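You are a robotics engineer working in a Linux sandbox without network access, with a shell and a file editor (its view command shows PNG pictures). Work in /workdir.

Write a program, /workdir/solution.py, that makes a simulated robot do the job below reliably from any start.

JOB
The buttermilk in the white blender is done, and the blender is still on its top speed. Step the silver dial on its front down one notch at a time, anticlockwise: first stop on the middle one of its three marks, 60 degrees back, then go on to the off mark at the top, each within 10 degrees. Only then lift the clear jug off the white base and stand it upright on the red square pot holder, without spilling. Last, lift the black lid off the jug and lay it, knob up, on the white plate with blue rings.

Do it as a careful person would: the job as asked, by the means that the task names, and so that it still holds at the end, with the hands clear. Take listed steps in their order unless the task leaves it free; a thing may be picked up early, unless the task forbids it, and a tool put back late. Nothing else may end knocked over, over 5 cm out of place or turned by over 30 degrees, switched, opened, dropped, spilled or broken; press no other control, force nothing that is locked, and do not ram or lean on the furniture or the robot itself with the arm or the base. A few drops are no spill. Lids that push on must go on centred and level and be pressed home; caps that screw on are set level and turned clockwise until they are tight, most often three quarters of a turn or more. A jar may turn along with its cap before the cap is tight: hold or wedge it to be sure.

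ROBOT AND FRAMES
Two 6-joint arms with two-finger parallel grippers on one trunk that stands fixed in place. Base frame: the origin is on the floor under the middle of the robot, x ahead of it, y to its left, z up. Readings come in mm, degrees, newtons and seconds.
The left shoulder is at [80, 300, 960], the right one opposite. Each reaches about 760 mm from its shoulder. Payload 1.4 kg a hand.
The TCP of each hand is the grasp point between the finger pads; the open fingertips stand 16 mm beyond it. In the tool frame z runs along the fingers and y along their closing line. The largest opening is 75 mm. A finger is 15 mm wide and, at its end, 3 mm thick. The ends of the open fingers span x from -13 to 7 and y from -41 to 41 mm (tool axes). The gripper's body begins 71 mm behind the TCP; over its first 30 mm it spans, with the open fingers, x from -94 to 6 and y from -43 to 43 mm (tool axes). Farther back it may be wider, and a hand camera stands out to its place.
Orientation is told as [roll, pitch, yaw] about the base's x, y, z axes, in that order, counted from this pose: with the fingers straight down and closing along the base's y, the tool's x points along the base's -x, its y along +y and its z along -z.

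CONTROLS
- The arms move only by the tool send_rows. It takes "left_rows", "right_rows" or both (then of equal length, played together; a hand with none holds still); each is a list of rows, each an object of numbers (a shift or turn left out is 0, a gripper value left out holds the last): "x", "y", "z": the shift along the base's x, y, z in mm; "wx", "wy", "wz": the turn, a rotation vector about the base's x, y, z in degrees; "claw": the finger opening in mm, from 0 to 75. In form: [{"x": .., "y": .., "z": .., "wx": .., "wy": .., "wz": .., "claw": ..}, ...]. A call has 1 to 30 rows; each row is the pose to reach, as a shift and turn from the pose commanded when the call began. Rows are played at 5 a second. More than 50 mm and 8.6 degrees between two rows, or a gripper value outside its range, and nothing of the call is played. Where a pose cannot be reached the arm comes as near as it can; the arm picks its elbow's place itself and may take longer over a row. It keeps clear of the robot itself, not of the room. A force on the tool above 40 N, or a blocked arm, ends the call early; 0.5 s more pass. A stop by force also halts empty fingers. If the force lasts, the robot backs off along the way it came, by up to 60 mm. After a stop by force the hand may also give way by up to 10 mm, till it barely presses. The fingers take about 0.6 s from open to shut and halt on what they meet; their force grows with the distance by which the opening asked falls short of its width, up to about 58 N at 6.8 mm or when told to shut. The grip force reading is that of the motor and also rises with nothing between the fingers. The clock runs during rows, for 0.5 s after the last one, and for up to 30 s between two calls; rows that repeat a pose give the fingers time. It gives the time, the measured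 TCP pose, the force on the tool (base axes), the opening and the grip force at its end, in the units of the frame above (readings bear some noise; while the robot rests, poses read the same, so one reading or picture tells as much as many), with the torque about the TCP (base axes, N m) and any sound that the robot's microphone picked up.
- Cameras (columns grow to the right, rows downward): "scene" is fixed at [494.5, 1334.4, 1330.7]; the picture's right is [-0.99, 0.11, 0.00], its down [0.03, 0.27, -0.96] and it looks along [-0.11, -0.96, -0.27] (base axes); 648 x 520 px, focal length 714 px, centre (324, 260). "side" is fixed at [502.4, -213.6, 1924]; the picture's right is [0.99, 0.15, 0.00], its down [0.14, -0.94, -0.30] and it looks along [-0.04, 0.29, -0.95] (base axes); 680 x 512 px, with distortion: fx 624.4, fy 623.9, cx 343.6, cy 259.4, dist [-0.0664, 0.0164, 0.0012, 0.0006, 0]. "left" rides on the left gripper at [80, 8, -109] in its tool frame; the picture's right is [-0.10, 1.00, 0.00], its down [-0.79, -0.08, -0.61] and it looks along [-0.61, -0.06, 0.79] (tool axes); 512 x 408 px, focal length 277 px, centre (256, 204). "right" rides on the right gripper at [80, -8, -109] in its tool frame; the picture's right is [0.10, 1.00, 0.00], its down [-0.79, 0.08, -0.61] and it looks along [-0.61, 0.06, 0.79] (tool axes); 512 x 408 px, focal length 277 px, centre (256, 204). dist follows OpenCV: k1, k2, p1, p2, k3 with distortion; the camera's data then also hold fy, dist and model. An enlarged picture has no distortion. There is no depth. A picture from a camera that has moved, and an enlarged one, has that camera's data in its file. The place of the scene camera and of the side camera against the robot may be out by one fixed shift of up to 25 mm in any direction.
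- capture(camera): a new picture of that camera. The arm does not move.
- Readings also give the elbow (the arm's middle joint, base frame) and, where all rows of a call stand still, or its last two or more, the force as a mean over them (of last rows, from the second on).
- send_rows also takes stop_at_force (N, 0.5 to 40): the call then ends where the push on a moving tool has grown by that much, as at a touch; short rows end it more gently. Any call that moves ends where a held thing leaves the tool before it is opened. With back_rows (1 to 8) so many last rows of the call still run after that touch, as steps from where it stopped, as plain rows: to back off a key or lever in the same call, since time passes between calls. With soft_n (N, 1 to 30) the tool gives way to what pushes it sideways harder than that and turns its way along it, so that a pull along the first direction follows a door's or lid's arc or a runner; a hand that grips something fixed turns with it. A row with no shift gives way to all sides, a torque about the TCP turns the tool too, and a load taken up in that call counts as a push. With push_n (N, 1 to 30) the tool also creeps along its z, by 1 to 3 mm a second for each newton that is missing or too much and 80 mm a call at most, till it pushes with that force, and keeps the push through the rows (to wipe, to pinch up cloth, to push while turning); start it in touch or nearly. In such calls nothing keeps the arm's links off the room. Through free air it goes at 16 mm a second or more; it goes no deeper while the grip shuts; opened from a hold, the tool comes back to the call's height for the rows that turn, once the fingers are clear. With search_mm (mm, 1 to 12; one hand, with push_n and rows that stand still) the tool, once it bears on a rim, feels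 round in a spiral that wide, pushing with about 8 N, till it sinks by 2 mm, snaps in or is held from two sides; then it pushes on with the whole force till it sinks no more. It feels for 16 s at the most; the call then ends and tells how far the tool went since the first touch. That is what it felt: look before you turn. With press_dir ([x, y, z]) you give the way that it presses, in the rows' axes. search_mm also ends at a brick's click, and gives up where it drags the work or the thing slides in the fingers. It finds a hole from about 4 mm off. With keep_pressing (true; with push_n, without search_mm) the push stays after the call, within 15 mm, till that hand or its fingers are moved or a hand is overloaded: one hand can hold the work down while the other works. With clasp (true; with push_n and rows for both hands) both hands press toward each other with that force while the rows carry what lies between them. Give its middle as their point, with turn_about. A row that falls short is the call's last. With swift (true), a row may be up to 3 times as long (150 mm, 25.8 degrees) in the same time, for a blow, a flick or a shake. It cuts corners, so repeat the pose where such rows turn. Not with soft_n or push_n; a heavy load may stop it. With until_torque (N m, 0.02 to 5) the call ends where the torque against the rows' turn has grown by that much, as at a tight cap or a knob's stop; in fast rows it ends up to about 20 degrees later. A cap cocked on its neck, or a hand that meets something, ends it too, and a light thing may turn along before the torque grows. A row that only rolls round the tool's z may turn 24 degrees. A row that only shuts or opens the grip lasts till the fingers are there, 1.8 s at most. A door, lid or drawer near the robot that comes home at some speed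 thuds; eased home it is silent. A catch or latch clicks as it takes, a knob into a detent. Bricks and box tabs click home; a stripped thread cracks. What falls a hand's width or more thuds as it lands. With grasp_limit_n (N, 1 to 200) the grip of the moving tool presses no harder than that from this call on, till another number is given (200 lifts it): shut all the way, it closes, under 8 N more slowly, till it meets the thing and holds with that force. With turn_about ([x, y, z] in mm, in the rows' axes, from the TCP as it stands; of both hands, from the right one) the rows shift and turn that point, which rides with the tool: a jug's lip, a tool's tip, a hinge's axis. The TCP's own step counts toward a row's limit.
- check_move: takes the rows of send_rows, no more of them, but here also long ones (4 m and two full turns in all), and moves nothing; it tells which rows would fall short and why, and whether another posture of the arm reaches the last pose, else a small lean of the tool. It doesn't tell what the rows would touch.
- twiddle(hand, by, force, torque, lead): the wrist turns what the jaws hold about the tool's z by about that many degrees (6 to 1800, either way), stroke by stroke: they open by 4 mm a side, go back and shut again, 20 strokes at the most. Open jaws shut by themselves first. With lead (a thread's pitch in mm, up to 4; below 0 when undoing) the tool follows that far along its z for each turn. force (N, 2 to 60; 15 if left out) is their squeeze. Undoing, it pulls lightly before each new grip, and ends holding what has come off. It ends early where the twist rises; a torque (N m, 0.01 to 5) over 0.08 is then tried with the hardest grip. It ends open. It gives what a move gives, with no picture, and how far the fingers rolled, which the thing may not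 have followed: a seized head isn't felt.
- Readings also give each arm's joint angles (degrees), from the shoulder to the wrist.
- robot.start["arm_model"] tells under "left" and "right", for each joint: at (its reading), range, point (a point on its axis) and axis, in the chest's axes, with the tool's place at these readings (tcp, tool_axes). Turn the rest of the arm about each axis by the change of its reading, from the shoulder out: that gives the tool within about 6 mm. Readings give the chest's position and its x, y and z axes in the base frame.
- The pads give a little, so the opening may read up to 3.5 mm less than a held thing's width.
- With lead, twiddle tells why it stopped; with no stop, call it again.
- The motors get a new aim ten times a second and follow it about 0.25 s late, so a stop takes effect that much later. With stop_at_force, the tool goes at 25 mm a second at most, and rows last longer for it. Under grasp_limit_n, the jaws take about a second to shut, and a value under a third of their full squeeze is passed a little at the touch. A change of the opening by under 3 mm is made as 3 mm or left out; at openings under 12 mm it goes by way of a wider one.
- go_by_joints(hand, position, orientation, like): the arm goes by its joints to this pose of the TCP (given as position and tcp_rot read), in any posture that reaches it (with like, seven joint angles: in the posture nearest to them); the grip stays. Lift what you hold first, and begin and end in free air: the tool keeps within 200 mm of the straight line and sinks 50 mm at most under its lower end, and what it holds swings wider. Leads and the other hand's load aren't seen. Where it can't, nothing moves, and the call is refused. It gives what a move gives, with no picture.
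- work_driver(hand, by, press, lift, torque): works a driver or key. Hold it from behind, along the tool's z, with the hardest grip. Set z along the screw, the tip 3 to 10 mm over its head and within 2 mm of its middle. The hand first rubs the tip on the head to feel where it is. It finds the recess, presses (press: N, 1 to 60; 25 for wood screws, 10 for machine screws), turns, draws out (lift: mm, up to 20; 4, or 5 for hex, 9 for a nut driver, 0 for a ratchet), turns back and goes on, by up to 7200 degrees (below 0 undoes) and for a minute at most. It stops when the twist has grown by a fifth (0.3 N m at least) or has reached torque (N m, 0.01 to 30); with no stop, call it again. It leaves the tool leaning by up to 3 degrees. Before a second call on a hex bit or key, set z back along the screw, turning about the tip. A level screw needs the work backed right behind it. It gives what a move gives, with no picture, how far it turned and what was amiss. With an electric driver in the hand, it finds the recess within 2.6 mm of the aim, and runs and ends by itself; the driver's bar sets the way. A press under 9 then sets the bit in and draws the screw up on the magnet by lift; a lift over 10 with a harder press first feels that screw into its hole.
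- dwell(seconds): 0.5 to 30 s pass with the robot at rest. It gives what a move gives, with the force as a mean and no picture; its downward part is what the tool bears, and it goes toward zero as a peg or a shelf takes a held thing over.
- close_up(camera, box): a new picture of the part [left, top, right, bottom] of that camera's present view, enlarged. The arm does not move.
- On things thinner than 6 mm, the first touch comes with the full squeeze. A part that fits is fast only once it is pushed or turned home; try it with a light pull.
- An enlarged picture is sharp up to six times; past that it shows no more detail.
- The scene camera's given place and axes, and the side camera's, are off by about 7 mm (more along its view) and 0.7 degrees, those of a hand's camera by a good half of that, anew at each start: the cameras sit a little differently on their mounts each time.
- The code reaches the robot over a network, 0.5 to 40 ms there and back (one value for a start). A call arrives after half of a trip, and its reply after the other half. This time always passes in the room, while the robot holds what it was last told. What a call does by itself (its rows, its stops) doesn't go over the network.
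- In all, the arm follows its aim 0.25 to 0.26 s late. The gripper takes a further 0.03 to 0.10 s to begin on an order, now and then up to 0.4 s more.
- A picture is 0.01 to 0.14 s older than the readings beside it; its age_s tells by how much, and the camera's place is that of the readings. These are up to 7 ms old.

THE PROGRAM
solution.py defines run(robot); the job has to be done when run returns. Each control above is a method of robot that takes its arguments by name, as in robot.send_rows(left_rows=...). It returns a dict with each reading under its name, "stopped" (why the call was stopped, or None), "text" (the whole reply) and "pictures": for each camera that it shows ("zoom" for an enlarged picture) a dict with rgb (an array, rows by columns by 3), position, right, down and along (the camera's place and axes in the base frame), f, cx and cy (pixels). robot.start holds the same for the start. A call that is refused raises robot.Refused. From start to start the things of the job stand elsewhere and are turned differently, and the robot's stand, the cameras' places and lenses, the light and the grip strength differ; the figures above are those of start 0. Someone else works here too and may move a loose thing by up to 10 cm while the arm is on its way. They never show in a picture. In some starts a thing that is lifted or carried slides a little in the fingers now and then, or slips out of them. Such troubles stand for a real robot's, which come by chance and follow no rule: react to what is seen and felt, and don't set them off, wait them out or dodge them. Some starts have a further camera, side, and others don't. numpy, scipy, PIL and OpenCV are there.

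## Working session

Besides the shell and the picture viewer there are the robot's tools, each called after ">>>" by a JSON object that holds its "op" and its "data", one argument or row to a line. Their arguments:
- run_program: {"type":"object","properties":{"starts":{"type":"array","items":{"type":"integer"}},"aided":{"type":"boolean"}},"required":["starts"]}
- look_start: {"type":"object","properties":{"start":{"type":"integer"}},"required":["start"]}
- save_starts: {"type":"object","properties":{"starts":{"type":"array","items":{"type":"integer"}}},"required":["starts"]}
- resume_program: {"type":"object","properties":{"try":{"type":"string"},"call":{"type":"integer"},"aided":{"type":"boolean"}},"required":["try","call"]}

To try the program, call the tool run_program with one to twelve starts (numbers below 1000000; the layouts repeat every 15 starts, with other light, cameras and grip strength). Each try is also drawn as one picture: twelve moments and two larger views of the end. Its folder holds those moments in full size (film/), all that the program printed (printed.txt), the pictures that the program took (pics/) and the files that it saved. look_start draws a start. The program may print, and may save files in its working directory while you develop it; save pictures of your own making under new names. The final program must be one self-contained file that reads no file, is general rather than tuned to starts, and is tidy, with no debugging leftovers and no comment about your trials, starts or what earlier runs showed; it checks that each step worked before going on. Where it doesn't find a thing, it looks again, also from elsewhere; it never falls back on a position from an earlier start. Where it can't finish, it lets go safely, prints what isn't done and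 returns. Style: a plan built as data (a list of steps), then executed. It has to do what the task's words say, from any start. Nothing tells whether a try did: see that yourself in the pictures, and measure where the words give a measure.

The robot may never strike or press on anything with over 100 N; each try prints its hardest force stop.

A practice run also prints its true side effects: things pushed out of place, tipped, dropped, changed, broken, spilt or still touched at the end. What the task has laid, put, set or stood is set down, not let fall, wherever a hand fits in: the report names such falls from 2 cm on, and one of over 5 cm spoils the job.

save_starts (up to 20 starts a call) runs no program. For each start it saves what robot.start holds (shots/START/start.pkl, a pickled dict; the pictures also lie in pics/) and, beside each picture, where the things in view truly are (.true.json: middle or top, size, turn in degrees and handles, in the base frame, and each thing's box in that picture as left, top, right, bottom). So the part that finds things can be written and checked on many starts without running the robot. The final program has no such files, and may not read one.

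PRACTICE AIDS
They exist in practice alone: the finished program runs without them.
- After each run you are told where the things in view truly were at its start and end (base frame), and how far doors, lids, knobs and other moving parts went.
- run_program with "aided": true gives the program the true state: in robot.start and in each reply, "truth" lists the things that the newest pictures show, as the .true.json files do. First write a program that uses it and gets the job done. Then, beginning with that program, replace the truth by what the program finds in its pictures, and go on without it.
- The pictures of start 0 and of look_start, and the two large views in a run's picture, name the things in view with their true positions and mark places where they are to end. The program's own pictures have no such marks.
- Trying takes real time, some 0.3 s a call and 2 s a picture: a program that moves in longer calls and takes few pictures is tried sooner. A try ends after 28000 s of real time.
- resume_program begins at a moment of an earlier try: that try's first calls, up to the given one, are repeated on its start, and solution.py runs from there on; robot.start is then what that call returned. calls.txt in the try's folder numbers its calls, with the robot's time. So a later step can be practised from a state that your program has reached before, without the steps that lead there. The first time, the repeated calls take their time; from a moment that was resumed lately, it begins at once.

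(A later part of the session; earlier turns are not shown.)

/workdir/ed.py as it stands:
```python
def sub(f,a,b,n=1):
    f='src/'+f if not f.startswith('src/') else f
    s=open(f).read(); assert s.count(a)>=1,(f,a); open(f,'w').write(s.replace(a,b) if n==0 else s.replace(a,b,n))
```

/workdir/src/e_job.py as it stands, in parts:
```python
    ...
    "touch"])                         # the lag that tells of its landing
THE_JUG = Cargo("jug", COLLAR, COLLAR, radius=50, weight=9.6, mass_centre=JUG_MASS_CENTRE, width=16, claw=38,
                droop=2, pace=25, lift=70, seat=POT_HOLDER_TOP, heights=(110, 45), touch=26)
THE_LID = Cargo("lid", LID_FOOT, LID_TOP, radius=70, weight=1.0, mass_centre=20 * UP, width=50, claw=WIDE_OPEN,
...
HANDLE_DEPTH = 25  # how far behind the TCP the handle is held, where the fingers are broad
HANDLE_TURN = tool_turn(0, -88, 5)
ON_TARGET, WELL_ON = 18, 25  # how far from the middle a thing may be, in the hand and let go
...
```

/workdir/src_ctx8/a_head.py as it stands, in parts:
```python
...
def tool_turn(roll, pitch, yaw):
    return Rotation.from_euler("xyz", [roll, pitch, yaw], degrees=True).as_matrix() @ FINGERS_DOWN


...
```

>>> {"op": "run_program", "data": {
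  "starts": [45,56,58],
  "aided": true
}}

```text
start 45: the program ran to its end; ended at 116 s after 90 calls; force stops 0; side effects: none; picture: runs/043_start45/film.png
truly, at the start (base frame, mm): mixer grinder speed dial middle [577.0, -60.0, 885.0], turned to 120.0 degrees (shut 0.0, open 120.0); blender jug middle [670.0, -85.0, 1053.0], turned -90.0 degrees; pot holder middle [480.0, 100.0, 806.0], turned -90.0 degrees; blender lid middle [670.0, -60.0, 1162.0], turned -90.0 degrees; dinner plate middle [320.0, 349.0, 812.0], turned -87.0 degrees; tongs middle [515.0, 425.0, 815.0], turned -87.0 degrees; chilli middle [450.0, -100.0, 810.0], turned -80.0 degrees; chilli middle [485.0, -100.0, 810.0], turned -88.0 degrees; chilli middle [520.0, -100.0, 810.0], turned -96.0 degrees; oil spoon middle [565.0, 500.0, 807.0], turned 82.0 degrees; top right drawers drawer middle [441.0, 50.0, 688.0], slid to 0.0 (shut 0.0, open 475.0); dish cloth middle [303.0, -3.0, 801.0], its own corners [[224.0, 82.0, 801.0], [219.0, -77.0, 801.0], [378.0, -84.0, 801.0], [383.0, 75.0, 801.0]], 100% lying open; oil jar middle [722.0, 437.0, 874.0], turned -72.0 degrees; lid middle [722.0, 437.0, 940.0], turned -72.0 degrees; wooden spatula middle [687.0, 506.0, 869.0], turned -178.0 degrees; mixer grinder middle [670.0, -60.0, 875.0], turned -90.0 degrees
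truly, at the end (base frame, mm): mixer grinder speed dial middle [577.0, -60.0, 885.0], turned to 120.0 degrees (shut 0.0, open 120.0); blender jug middle [480.0, 114.0, 913.0], turned -58.0 degrees; pot holder middle [485.0, 124.0, 806.0], turned -90.0 degrees; blender lid middle [463.0, 139.0, 1022.0], turned -71.0 degrees; dinner plate middle [320.0, 349.0, 812.0], turned -87.0 degrees; chilli middle [485.0, -100.0, 810.0], turned -88.0 degrees; chilli middle [520.0, -100.0, 810.0], turned -96.0 degrees; chilli middle [450.0, -100.0, 810.0], turned -80.0 degrees; mixer grinder middle [670.0, -60.0, 875.0], turned -90.0 degrees; kitchen scale tare button middle [694.0, 90.0, 819.0], slid to -0.0 (shut 0.0, open 2.0); dish cloth middle [303.0, -3.0, 801.0], its own corners [[224.0, 82.0, 801.0], [219.0, -77.0, 801.0], [378.0, -84.0, 801.0], [383.0, 75.0, 801.0]], 100% lying open; top right drawers drawer middle [441.0, 50.0, 688.0], slid to 0.0 (shut 0.0, open 475.0); kitchen scale middle [780.0, 145.0, 809.0], turned -90.0 degrees; tongs middle [515.0, 425.0, 815.0], turned -87.0 degrees; lid middle [765.0, 305.0, 957.0], turned 180.0 degrees; turmeric jar middle [765.0, 305.0, 923.0], turned 180.0 degrees
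truly, parts that move: mixer grinder speed dial turns from 0 (shut) to 120 (open) degrees: 120 at the start, 120 to 120 on the way, 120 at the end; top right drawers drawer slides from 0 (shut) to 475 (open) mm: 0 at the start, 0 to 0 on the way, 0 at the end; kitchen scale tare button slides from 0 (shut) to 2 (open) mm: -0 at the start, -0 to -0 on the way, -0 at the end; mixer grinder drive turns from 0 (shut) to 180 (open) degrees: 178066 at the start, 178066 to 178066 on the way, 178066 at the end
Done.

start 56: the program ran to its end; ended at 94 s after 85 calls; force stops 0; side effects: none; picture: runs/043_start56/film.png
truly, at the start (base frame, mm): mixer grinder speed dial middle [577.0, -60.0, 885.0], turned to 120.0 degrees (shut 0.0, open 120.0); blender jug middle [670.0, -85.0, 1053.0], turned -90.0 degrees; pot holder middle [480.0, 100.0, 806.0], turned -90.0 degrees; blender lid middle [670.0, -60.0, 1162.0], turned -90.0 degrees; dinner plate middle [334.0, 324.0, 812.0], turned 87.0 degrees; tongs middle [515.0, 425.0, 815.0], turned -87.0 degrees; chilli middle [450.0, -100.0, 810.0], turned -80.0 degrees; chilli middle [485.0, -100.0, 810.0], turned -88.0 degrees; chilli middle [520.0, -100.0, 810.0], turned -96.0 degrees; cinnamon jar middle [685.0, 305.0, 923.0], turned 180.0 degrees; oil spoon middle [565.0, 500.0, 807.0], turned 82.0 degrees; lid middle [685.0, 305.0, 957.0], turned 180.0 degrees; top right drawers drawer middle [441.0, 50.0, 688.0], slid to 0.0 (shut 0.0, open 475.0); dish cloth middle [303.0, -3.0, 801.0], its own corners [[224.0, 82.0, 801.0], [219.0, -77.0, 801.0], [378.0, -84.0, 801.0], [383.0, 75.0, 801.0]], 100% lying open; paprika jar middle [690.0, 305.0, 1045.0], turned 180.0 degrees; lid middle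 [690.0, 305.0, 1079.0], turned 180.0 degrees
truly, at the end (base frame, mm): mixer grinder speed dial middle [577.0, -60.0, 885.0], turned to 120.0 degrees (shut 0.0, open 120.0); blender jug middle [492.0, 108.0, 913.0], turned -63.0 degrees; pot holder middle [489.0, 122.0, 806.0], turned -87.0 degrees; blender lid middle [478.0, 134.0, 1022.0], turned -80.0 degrees; dinner plate middle [334.0, 324.0, 812.0], turned 87.0 degrees; mixer grinder drive middle [670.0, -60.0, 946.0], turned to 181605.5 degrees (shut 0.0, open 180.0); chilli middle [520.0, -100.0, 810.0], turned -96.0 degrees; chilli middle [485.0, -100.0, 810.0], turned -88.0 degrees; chilli middle [450.0, -100.0, 810.0], turned -80.0 degrees; mixer grinder middle [670.0, -60.0, 875.0], turned -90.0 degrees; kitchen scale tare button middle [694.0, 90.0, 819.0], slid to -0.0 (shut 0.0, open 2.0); dish cloth middle [303.0, -3.0, 801.0], its own corners [[224.0, 82.0, 801.0], [219.0, -77.0, 801.0], [378.0, -84.0, 801.0], [383.0, 75.0, 801.0]], 100% lying open; top right drawers drawer middle [441.0, 50.0, 688.0], slid to 0.0 (shut 0.0, open 475.0); lid middle [685.0, 305.0, 957.0], turned 180.0 degrees; cinnamon jar middle [685.0, 305.0, 923.0], turned 180.0 degrees; kitchen scale middle [780.0, 145.0, 809.0], turned -90.0 degrees
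truly, parts that move: mixer grinder speed dial turns from 0 (shut) to 120 (open) degrees: 120 at the start, 120 to 120 on the way, 120 at the end; top right drawers drawer slides from 0 (shut) to 475 (open) mm: 0 at the start, 0 to 0 on the way, 0 at the end; kitchen scale tare button slides from 0 (shut) to 2 (open) mm: -0 at the start, -0 to -0 on the way, -0 at the end; mixer grinder drive turns from 0 (shut) to 180 (open) degrees: 181606 at the start, 181606 to 181606 on the way, 181606 at the end
Done.

start 58: the program ran to its end; ended at 100 s after 71 calls; force stops 0; side effects: mixer jug tipped; spilled 83 ml or g; mixer jug was dropped, not set down; something was spilt; blender jug was let fall 8 cm into its place; picture: runs/043_start58/film.png
truly, at the start (base frame, mm): mixer grinder speed dial middle [577.0, -60.0, 885.0], turned to 120.0 degrees (shut 0.0, open 120.0); blender jug middle [670.0, -85.0, 1053.0], turned -90.0 degrees; pot holder middle [480.0, 100.0, 806.0], turned -90.0 degrees; blender lid middle [670.0, -60.0, 1162.0], turned -90.0 degrees; dinner plate middle [318.0, 343.0, 812.0], turned 96.0 degrees; tongs middle [515.0, 425.0, 815.0], turned -87.0 degrees; chilli middle [450.0, -100.0, 810.0], turned -80.0 degrees; chilli middle [485.0, -100.0, 810.0], turned -88.0 degrees; chilli middle [520.0, -100.0, 810.0], turned -96.0 degrees; oil spoon middle [565.0, 500.0, 807.0], turned 82.0 degrees; top right drawers drawer middle [441.0, 50.0, 688.0], slid to 0.0 (shut 0.0, open 475.0); dish cloth middle [303.0, -3.0, 801.0], its own corners [[224.0, 82.0, 801.0], [219.0, -77.0, 801.0], [378.0, -84.0, 801.0], [383.0, 75.0, 801.0]], 100% lying open; oil jar middle [722.0, 437.0, 874.0], turned -72.0 degrees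; lid middle [722.0, 437.0, 940.0], turned -72.0 degrees; wooden spatula middle [687.0, 506.0, 869.0], turned -178.0 degrees; mixer grinder middle [670.0, -60.0, 875.0], turned -90.0 degrees
truly, at the end (base frame, mm): mixer grinder speed dial middle [577.0, -60.0, 885.0], turned to 120.0 degrees (shut 0.0, open 120.0); blender jug middle [607.0, 68.0, 888.0], turned -81.0 degrees; pot holder middle [473.0, 98.0, 806.0], turned -92.0 degrees; blender lid middle [776.0, 177.0, 837.0], turned 90.0 degrees; dinner plate middle [318.0, 343.0, 812.0], turned 96.0 degrees; mixer grinder drive middle [670.0, -60.0, 946.0], turned to 178245.5 degrees (shut 0.0, open 180.0); tongs middle [515.0, 425.0, 815.0], turned -87.0 degrees; dish cloth middle [303.0, -3.0, 801.0], its own corners [[224.0, 82.0, 801.0], [219.0, -77.0, 801.0], [378.0, -84.0, 801.0], [383.0, 75.0, 801.0]], 100% lying open; mixer grinder middle [670.0, -60.0, 875.0], turned -90.0 degrees; chilli middle [520.0, -100.0, 810.0], turned -96.0 degrees; chilli middle [485.0, -100.0, 810.0], turned -88.0 degrees; kitchen scale tare button middle [694.0, 90.0, 819.0], slid to -0.0 (shut 0.0, open 2.0); chilli middle [450.0, -100.0, 810.0], turned -80.0 degrees; spice rack middle [778.0, 308.0, 951.0], turned -90.0 degrees; oil spoon middle [565.0, 500.0, 807.0], turned 82.0 degrees; top right drawers drawer middle [441.0, 50.0, 688.0], slid to 0.0 (shut 0.0, open 475.0)
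truly, parts that move: mixer grinder speed dial turns from 0 (shut) to 120 (open) degrees: 120 at the start, 120 to 120 on the way, 120 at the end; top right drawers drawer slides from 0 (shut) to 475 (open) mm: 0 at the start, 0 to 0 on the way, 0 at the end; kitchen scale tare button slides from 0 (shut) to 2 (open) mm: -0 at the start, -0 to -0 on the way, -0 at the end; mixer grinder drive turns from 0 (shut) to 180 (open) degrees: 178246 at the start, 178246 to 178246 on the way, 178246 at the end
Traceback (most recent call last):
  File "solution.py", line 1217, in run
    try: _run(spy)
         ~~~~^^^^^
  File "solution.py", line 1149, in run
    if not accomplish(job, steps):
           ~~~~~~~~~~^^^^^^^^^^^^
  File "solution.py", line 1269, in accomplish
    def accomplish(job, steps): return attempt(job, steps)
                                       ~~~~~~~^^^^^^^^^^^^
  File "solution.py", line 1129, in attempt
    step(job, *arguments)
    ~~~~^^^^^^^^^^^^^^^^^
  File "solution.py", line 1198, in g
    _STATE.update(step=f.__name__, job=job); dbg('==', f.__name__, *[getattr(x, 'name', x) for x in a]); return f(job, *a)
                                                                                                                ~^^^^^^^^^
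  File "solution.py", line 1053, in set_down
    return self.lower()
           ~~~~~~~~~~^^
  File "solution.py", line 1035, in lower
    carry.go(self.target + UP * (cargo.seat + height))
    ~~~~~~~~^^^^^^^^^^^^^^^^^^^^^^^^^^^^^^^^^^^^^^^^^^
  File "solution.py", line 756, in go
    self.bear(aim)
    ~~~~~~~~~^^^^^
  File "solution.py", line 1265, in bear
    if report(c, _STATE['step']) > 60: raise SystemError('over')
                                       ^^^^^^^^^^^^^^^^^^^^^^^^^
SystemError: over
```

```bash
cd /workdir && for s in 45 56 58; do grep -hE "^X|PRINT|REHANG" runs/043_start$s/dbg.txt | cut -c1-150 | head -40; done
```

```text
X --- (5, 38, 22, 2)
X lift    [35] rake 0 tilt 2 rel [-2.  2.] yaw 3 low z 948 tcp [  17. -111.  131.] w 15.2 g 4.9
X lift    [37] rake 10 tilt 7 rel [-8.  8.] yaw 21 low z 947 tcp [  16. -114.  138.] w 21.5 g 6.9
X lift    [39] rake 22 tilt 16 rel [-8.  8.] yaw 22 low z 963 tcp [  17. -116.  140.] w 21.5 g 6.6
X lift    [42] rake 22 tilt 16 rel [-9.  8.] yaw 22 low z 969 tcp [  17. -116.  139.] w 21.5 g 6.7
X lift    [44] rake 22 tilt 17 rel [-9.  7.] yaw 22 low z 970 tcp [  17. -117.  139.] w 21.5 g 6.1
X lift    [46] rake 22 tilt 17 rel [-8.  8.] yaw 21 low z 971 tcp [  18. -114.  139.] w 21.5 g 5.9
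X lift    [48] rake 22 tilt 17 rel [-9.  7.] yaw 22 low z 971 tcp [  18. -114.  138.] w 21.5 g 5.8
X lift    [50] rake 22 tilt 17 rel [-8.  7.] yaw 22 low z 973 tcp [  19. -113.  139.] w 21.5 g 6.1
X set_down [53] rake 22 tilt 18 rel [-7.  6.] yaw 21 low z 970 tcp [  20. -112.  139.] w 21.5 g 6.2
X set_down [54] rake 20 tilt 16 rel [-8.  6.] yaw 22 low z 948 tcp [  18. -113.  137.] w 21.5 g 6.0
X set_down [55] rake 18 tilt 15 rel [-9.  5.] yaw 22 low z 932 tcp [  18. -113.  137.] w 21.5 g 6.7
X set_down [56] rake 16 tilt 13 rel [-8.  5.] yaw 22 low z 916 tcp [  18. -114.  137.] w 21.5 g 6.2
X set_down [57] rake 14 tilt 12 rel [-8.  5.] yaw 22 low z 899 tcp [  18. -114.  136.] w 21.5 g 6.3
X set_down [61] rake 14 tilt 11 rel [-9.  7.] yaw 22 low z 876 tcp [  19. -114.  137.] w 21.5 g 6.3
X set_down [62] rake 14 tilt 11 rel [-9.  7.] yaw 22 low z 868 tcp [  17. -114.  136.] w 21.5 g 6.0
X set_down [63] rake 12 tilt 10 rel [-8.  5.] yaw 21 low z 864 tcp [  18. -115.  137.] w 21.5 g 5.5
X set_down [67] rake 14 tilt 11 rel [-8.  6.] yaw 21 low z 866 tcp [  18. -111.  139.] w 21.5 g 7.0
X set_down [71] rake 12 tilt 10 rel [-9.  6.] yaw 22 low z 860 tcp [  17. -111.  138.] w 21.5 g 6.1
X set_down [72] rake 12 tilt 10 rel [-9.  6.] yaw 22 low z 857 tcp [  17. -111.  138.] w 21.5 g 5.8
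X set_down [73] rake 12 tilt 10 rel [-8.  5.] yaw 21 low z 858 tcp [  18. -111.  138.] w 21.5 g 6.3
X set_down [74] rake 10 tilt 10 rel [-8.  4.] yaw 21 low z 848 tcp [  18. -111.  137.] w 21.5 g 5.8
X set_down [75] rake 10 tilt 9 rel [-9.  6.] yaw 21 low z 834 tcp [  18. -112.  137.] w 21.8 g 6.7
X set_down [76] rake 9 tilt 9 rel [-9.  5.] yaw 20 low z 830 tcp [  18. -113.  136.] w 22.2 g 6.9
X set_down [77] rake 9 tilt 9 rel [-10.   5.] yaw 19 low z 815 tcp [  18. -110.  137.] w 22.9 g 6.9
X set_down [78] rake 7 tilt 10 rel [-11.   4.] yaw 18 low z 810 tcp [  18. -112.  135.] w 24.1 g 9.2
X set_down [79] rake 7 tilt 10 rel [-10.   4.] yaw 17 low z 807 tcp [  18. -111.  136.] w 24.4 g 5.3
X set_down [80] rake 3 tilt 9 rel [-10.   2.] yaw 17 low z 806 tcp [  18. -110.  134.] w 24.4 g 6.1
X set_down [81] rake 0 tilt 8 rel [-9.  2.] yaw 18 low z 807 tcp [  17. -111.  135.] w 24.4 g 6.0
X release [85] rake 0 tilt 11 rel [-11.   6.] yaw 16 low z 807 tcp [  17. -108.  134.] w 24.1 g 3.8
X stop the right arm stopped: stopped (right hand): the held thing left the tool; the commanded pose is now the measured one
X release [87] rake 0 tilt 8 rel [-8.  5.] yaw 18 low z 806 tcp [  12. -107.  131.] w 17.8 g 2.9
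PRINT Done.
X --- (0, 34, 22, 2)
X lift    [36] rake 0 tilt 1 rel [-1.  1.] yaw 4 low z 949 tcp [  17. -111.  127.] w 15.9 g 5.8
X lift    [38] rake 10 tilt 7 rel [-6.  7.] yaw 17 low z 948 tcp [  16. -113.  136.] w 21.6 g 10.0
X lift    [40] rake 22 tilt 16 rel [-7.  8.] yaw 17 low z 963 tcp [  16. -115.  137.] w 21.6 g 5.5
X lift    [43] rake 22 tilt 17 rel [-7.  7.] yaw 17 low z 971 tcp [  17. -115.  136.] w 21.6 g 5.7
X lift    [45] rake 22 tilt 17 rel [-7.  7.] yaw 17 low z 971 tcp [  17. -114.  135.] w 21.6 g 6.1
X lift    [47] rake 22 tilt 17 rel [-8.  7.] yaw 18 low z 973 tcp [  17. -116.  134.] w 21.6 g 6.4
X lift    [49] rake 22 tilt 17 rel [-8.  7.] yaw 18 low z 975 tcp [  17. -114.  133.] w 21.6 g 6.1
X lift    [51] rake 22 tilt 18 rel [-8.  7.] yaw 18 low z 974 tcp [  18. -114.  134.] w 21.6 g 6.0
X set_down [54] rake 22 tilt 18 rel [-7.  5.] yaw 18 low z 967 tcp [  18. -114.  133.] w 21.6 g 5.7
X set_down [55] rake 20 tilt 16 rel [-7.  5.] yaw 18 low z 941 tcp [  18. -116.  134.] w 21.6 g 6.6
X set_down [56] rake 18 tilt 15 rel [-8.  5.] yaw 18 low z 920 tcp [  19. -115.  133.] w 21.6 g 6.2
X set_down [57] rake 14 tilt 12 rel [-7.  5.] yaw 18 low z 899 tcp [  18. -114.  133.] w 21.6 g 5.5
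X set_down [61] rake 14 tilt 11 rel [-8.  7.] yaw 18 low z 877 tcp [  18. -115.  134.] w 21.6 g 6.2
X set_down [62] rake 14 tilt 11 rel [-8.  7.] yaw 18 low z 868 tcp [  18. -115.  133.] w 21.6 g 6.4
X set_down [63] rake 14 tilt 11 rel [-8.  7.] yaw 18 low z 854 tcp [  18. -114.  133.] w 21.6 g 7.0
X set_down [67] rake 14 tilt 11 rel [-8.  7.] yaw 18 low z 856 tcp [  18. -112.  134.] w 21.6 g 6.3
X set_down [68] rake 12 tilt 11 rel [-8.  5.] yaw 18 low z 853 tcp [  18. -113.  134.] w 21.6 g 6.6
X set_down [69] rake 12 tilt 10 rel [-8.  6.] yaw 18 low z 841 tcp [  18. -114.  135.] w 21.6 g 6.4
X set_down [70] rake 12 tilt 10 rel [-8.  6.] yaw 18 low z 833 tcp [  18. -114.  134.] w 21.6 g 6.1
X set_down [71] rake 10 tilt 9 rel [-8.  5.] yaw 17 low z 830 tcp [  18. -113.  134.] w 21.9 g 6.6
X set_down [72] rake 10 tilt 10 rel [-9.  6.] yaw 16 low z 815 tcp [  19. -112.  133.] w 22.7 g 6.2
X set_down [73] rake 8 tilt 11 rel [-9.  4.] yaw 15 low z 812 tcp [  18. -112.  132.] w 23.5 g 7.8
X set_down [74] rake 6 tilt 10 rel [-9.  4.] yaw 14 low z 806 tcp [  17. -112.  132.] w 24.3 g 7.0
X set_down [75] rake 2 tilt 9 rel [-9.  2.] yaw 14 low z 806 tcp [  17. -111.  132.] w 24.3 g 5.7
X set_down [76] rake 0 tilt 9 rel [-8.  2.] yaw 13 low z 806 tcp [  18. -110.  132.] w 24.6 g 6.1
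X release [80] rake 0 tilt 12 rel [-11.   6.] yaw 13 low z 806 tcp [  17. -107.  131.] w 24.0 g 4.3
X stop the right arm stopped: stopped (right hand): the held thing left the tool; the commanded pose is now the measured one
X release [82] rake 0 tilt 8 rel [-7.  4.] yaw 14 low z 805 tcp [  13. -106.  128.] w 18.1 g 4.7
PRINT Done.
X --- (-4, 30, 22, 2)
X lift    [35] rake 0 tilt 1 rel [-0.  3.] yaw 5 low z 948 tcp [  11. -108.  134.] w 16.2 g 5.7
X lift    [37] rake 10 tilt 7 rel [-6.  8.] yaw 13 low z 948 tcp [   9. -108.  144.] w 23.1 g 6.4
X lift    [39] rake 22 tilt 18 rel [-7.  8.] yaw 14 low z 957 tcp [  11. -110.  145.] w 23.1 g 5.3
X lift    [42] rake 22 tilt 18 rel [-7.  8.] yaw 14 low z 963 tcp [  12. -111.  145.] w 23.1 g 5.4
X lift    [44] rake 22 tilt 18 rel [-7.  7.] yaw 14 low z 965 tcp [  13. -110.  145.] w 23.1 g 5.2
X lift    [46] rake 22 tilt 17 rel [-16.  20.] yaw 1 low z 956 tcp [  16. -109.  146.] w 30.1 g 5.7
X lift    [48] rake 22 tilt 16 rel [-16.  20.] yaw 2 low z 958 tcp [  17. -108.  146.] w 30.1 g 5.4
X lift    [50] rake 22 tilt 16 rel [-15.  20.] yaw 2 low z 960 tcp [  16. -108.  148.] w 30.1 g 5.1
X set_down [53] rake 20 tilt 16 rel [-15.  19.] yaw 2 low z 952 tcp [  18. -109.  145.] w 30.1 g 4.8
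X set_down [54] rake 18 tilt 16 rel [-15.  19.] yaw 2 low z 931 tcp [  17. -108.  145.] w 30.1 g 5.4
X set_down [55] rake 16 tilt 16 rel [-15.  18.] yaw 1 low z 910 tcp [  17. -108.  145.] w 30.4 g 6.3
X set_down [56] rake 14 tilt 17 rel [-17.  19.] yaw -2 low z 882 tcp [  17. -107.  145.] w 32.2 g 9.5
    REHANG lean [-22.   35.8   0. ] |42| place [449.3  66.9 860. ] tcp in jug [  32.  -109.4  150.4] pivot [-98.7 -65.1 -72.1]
X set_down [60] rake 12 tilt 41 rel [-21.  48.] yaw -47 low z 841 tcp [  -7. -115.  156.] w 35.5 g 2.9
X set_down [61] rake 16 tilt 38 rel [-22.  49.] yaw -46 low z 847 tcp [  -6. -116.  158.] w 35.5 g 2.5
X set_down [62] rake 18 tilt 36 rel [-22.  49.] yaw -46 low z 861 tcp [  -6. -116.  157.] w 35.5 g 2.0
    REHANG lean [-22.9  44.8   0. ] |50| place [477.7  97.4 878.3] tcp in jug [  23.5 -100.4  140.2] pivot [-115.6  -64.1  -95.2]
X set_down [66] rake 18 tilt 39 rel [-25.  51.] yaw -45 low z 858 tcp [  -5. -119.  155.] w 35.2 g 0.7
X stop the right arm stopped: stopped (right hand): the held thing left the tool; the commanded pose is now the measured one
X set_down [71] rake 18 tilt 100 rel [-23. 118.] yaw -21 low z 842 tcp [-252. -154.  -58.] w 0.0 g 27.5
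PRINT Traceback (most recent call last):
```

```bash
cd /workdir && for s in 56; do awk '/^== set_down/{c++} c==1' runs/043_start$s/dbg.txt | grep -E "^\[|TRUE pot|fit|aim" | sed -E 's/ r=\[[^]]*\]//; s/ p=\[[^]]*\]//; s/ tilt.*//' | cut -c1-190 | tail -60; done
```

```text
[53] t=65.4 close_up left
      TRUE pot holder [480.0, 100.0, 806.0]
    fit POT_HOLDER 0.98 at [462.  95. 804.] moved [ 0.8  0.3 -0. ] rot [-2.6  1.6 -0.7] 0.4s
[54] t=66.6 go_by_joints right F=[0.3, 0.1, -3.0] w=21.6 g=5.7 q=[ 42.8  11.8 123.7 -69.3 112.1  -6.3] foot=[ 467.   114.2 1026.7]
[55] t=67.5 go_by_joints right F=[0.4, -0.3, -6.3] w=21.6 g=6.6 q=[ 42.6  14.2 125.2 -70.6 112.1  -5.7] foot=[466.2 113.1 997.5]
[56] t=68.4 go_by_joints right F=[-1.8, -0.6, -6.7] w=21.6 g=6.2 q=[ 42.5  17.2 125.4 -71.9 112.4  -5.2] foot=[468.4 114.9 973.6]
[57] t=69.3 go_by_joints right F=[-7.1, -6.2, -7.7] w=21.6 g=5.5 q=[ 41.9  19.3 125.5 -69.8 112.2  -3. ] foot=[466.  114.  947.2]
[58] t=70.3 dwell 
[59] t=70.3 capture right
      TRUE pot holder [480.0, 100.0, 806.0]
    fit HELD_JUG 0.58 at [ 473.    -6.  1049.2] moved [-0.4 -1.9 -3.9] rot [ -3.7 -15.5  29.1] 0.6s
[60] t=70.3 close_up left
      TRUE pot holder [480.0, 100.0, 806.0]
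    fit COLLAR 0.72 at [435.6  78.2 912.5] moved [-30.  -26.4 -27.4] rot [-3.5 -8.6 -0.2] 0.5s
    fit POT_HOLDER 0.98 at [461.7  95.4 804. ] moved [-0.3  0.4 -0. ] rot [-2.6  1.6 -0.9] 0.4s
[61] t=72.8 go_by_joints right F=[-6.3, -4.9, -8.4] w=21.6 g=6.2 q=[ 41.9  23.5 123.4 -70.3 112.2  -3. ] foot=[473.  119.3 924.7]
[62] t=73.7 go_by_joints right F=[-4.5, -3.8, -8.1] w=21.6 g=6.4 q=[ 41.8  27.2 120.6 -71.3 112.2  -3. ] foot=[483.1 127.5 915.3]
[63] t=74.6 go_by_joints right F=[-3.7, -3.9, -5.5] w=21.6 g=7.0 q=[ 41.8  31.3 117.6 -72.2 112.2  -3. ] foot=[492.5 136.5 901.4]
[64] t=75.7 dwell 
[65] t=75.7 capture right
      TRUE pot holder [480.0, 100.0, 806.0]
    fit HELD_JUG 0.56 at [ 499.6   18.5 1004. ] moved [-2.5 -2.2 -5.7] rot [ -3.3 -15.2  26.5] 0.6s
[66] t=75.7 close_up left
      TRUE pot holder [480.0, 100.0, 806.0]
    fit COLLAR 0.86 at [464.   94.2 861.8] moved [ 3.2 -4.5 -3.5] rot [-2.9 -6.4 -0.1] 0.6s
    fit POT_HOLDER 0.99 at [461.9  95.2 804. ] moved [ 0.2 -0.3  0. ] rot [-2.6  1.6 -0.7] 0.3s
[67] t=78.1 go_by_joints right F=[-4.3, -5.0, -7.2] w=21.6 g=6.3 q=[ 42.   31.5 117.1 -72.2 112.4  -3. ] foot=[493.1 139.1 904. ]
[68] t=78.9 go_by_joints right F=[-4.9, -4.3, -8.3] w=21.6 g=6.6 q=[ 41.9  32.2 116.  -71.2 112.4  -2.3] foot=[494.8 142.  901.1]
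[69] t=79.9 go_by_joints right F=[-3.1, -2.0, -7.4] w=21.6 g=6.4 q=[ 41.9  33.8 116.  -71.7 112.4  -2.3] foot=[494.6 141.  887. ]
[70] t=80.8 go_by_joints right F=[-1.7, -1.4, -6.6] w=21.6 g=6.1 q=[ 41.9  35.2 116.  -73.2 112.3  -2.3] foot=[495.3 141.2 879.2]
[71] t=81.7 go_by_joints right F=[-4.6, -3.8, -8.0] w=21.9 g=6.6 q=[ 41.8  35.4 115.3 -71.2 112.6  -1.4] foot=[495.3 142.1 875.2]
[72] t=83.0 go_by_joints right F=[-6.0, -4.1, -6.4] w=22.7 g=6.2 q=[ 41.9  37.2 115.3 -72.  112.7  -1.3] foot=[494.1 141.9 861.1]
[73] t=83.9 go_by_joints right F=[-5.2, -4.1, -6.3] w=23.5 g=7.8 q=[ 41.7  37.7 114.4 -70.8 112.5  -0.8] foot=[495.7 143.6 858.2]
[74] t=84.7 go_by_joints right F=[-6.7, -6.7, -7.3] w=24.3 g=7.0 q=[ 41.4  38.4 113.1 -68.6 112.4   0.6] foot=[496.7 145.5 853. ]
[75] t=85.5 go_by_joints right F=[-6.4, -6.5, -6.2] w=24.3 g=5.7 q=[ 40.9  38.5 110.  -62.5 112.1   2.3] foot=[500.2 148.1 850.7]
[76] t=86.2 go_by_joints right F=[-5.9, -4.8, -6.3] w=24.6 g=6.1 q=[ 40.6  38.8 108.1 -59.3 111.8   3.5] foot=[501.7 150.6 849.6]
[77] t=87.2 dwell 
[78] t=87.2 capture right
      TRUE pot holder [483.0, 104.0, 806.0]
    fit HELD_JUG 0.63 at [532.1  34.3 954.3] moved [ 1.4 -2.7 -2.2] rot [-6.1 -4.1 27.7] 0.7s
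[79] t=87.2 close_up left
      TRUE pot holder [483.0, 104.0, 806.0]
    fit COLLAR 0.93 at [476.  106.7 814. ] moved [ 4.   0.4 -0.2] rot [-1.8  3.4 -0.1] 0.3s
    fit POT_HOLDER 1.00 at [464.9  99.1 803.7] moved [ 3.   3.9 -0.3] rot [-2.6  1.6 -1.5] 0.3s
[80] t=89.5 go_by_joints right F=[-2.0, -3.7, -7.3] w=24.0 g=4.3 q=[ 41.   38.5 102.9 -49.2 111.9   2.9] foot=[501.  153.1 846.8]
[81] t=90.6 go_by_joints right F=[-3.4, -3.8, 1.0] w=18.1 g=5.2 q=[ 41.1  38.7 103.1 -47.1 113.6   1. ] foot=[500.6 140.8 831. ] STOPPED stopped (right hand): the held thing left the tool; t
[82] t=91.3 go_by_joints right F=[-3.9, -6.0, -1.8] w=18.1 g=4.7 q=[ 41.2  38.7 102.9 -46.9 113.6   0.6] foot=[500.2 141.5 831.7]
[83] t=92.7 send_rows right F=[-1.5, -5.4, -1.1] w=34.0 g=0.1 q=[ 41.3  38.7 102.8 -46.9 113.9   0.2] foot=[501.  140.5 831.5]
[84] t=94.2 send_rows right F=[4.4, 2.9, -1.0] w=34.0 g=0.0 q=[ 45.3  28.9 118.4 -53.8 116.7   0.7]
[85] t=94.2 close_up left
      TRUE pot holder [489.0, 122.0, 806.0]
    fit COLLAR 0.93 at [476.1 124.4 814.4] moved [10.8 24.8 -0.4] rot [-2.6 -0.9  0.1] 0.3s
    fit POT_HOLDER 1.00 at [471.9 116.1 802.8] moved [ 6.9 17.  -1. ] rot [-2.5  1.7  2.9] 0.4s
```

View /workdir/runs/043_start56/film.png

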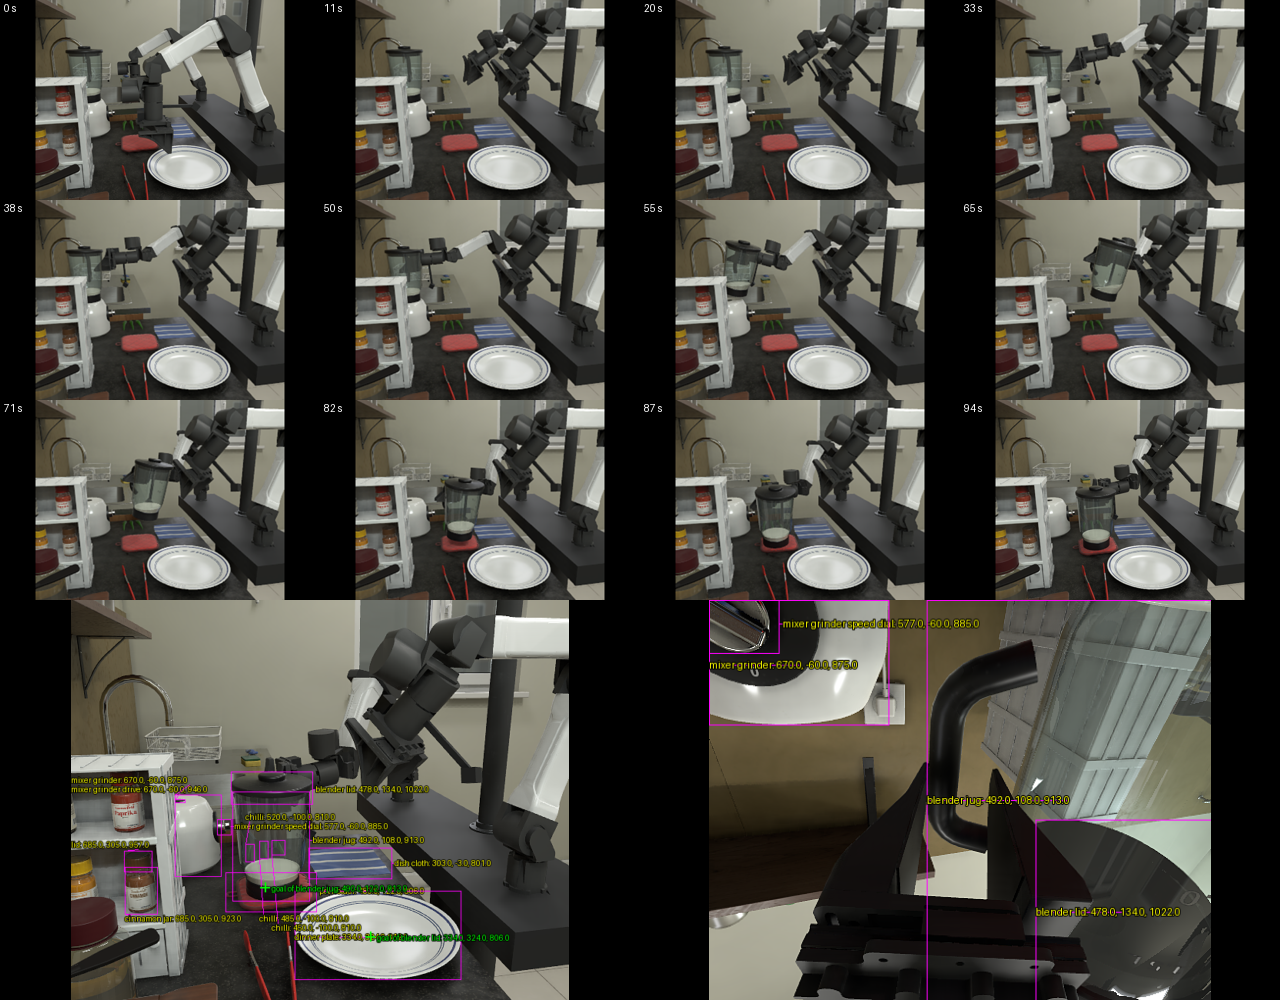

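```bash
cd /workdir && python3 - <<'P'
from ed import sub
f='e_job.py'
sub(f,'tool_turn(0, -88, 5)','tool_turn(0, -88, 2)')
sub(f,'width=16, claw=38','width=16, claw=35')
sub(f,'pace=25, lift=70','pace=25, lift=85')
P
./build.sh dev
```

```text
1234 solution.py
```

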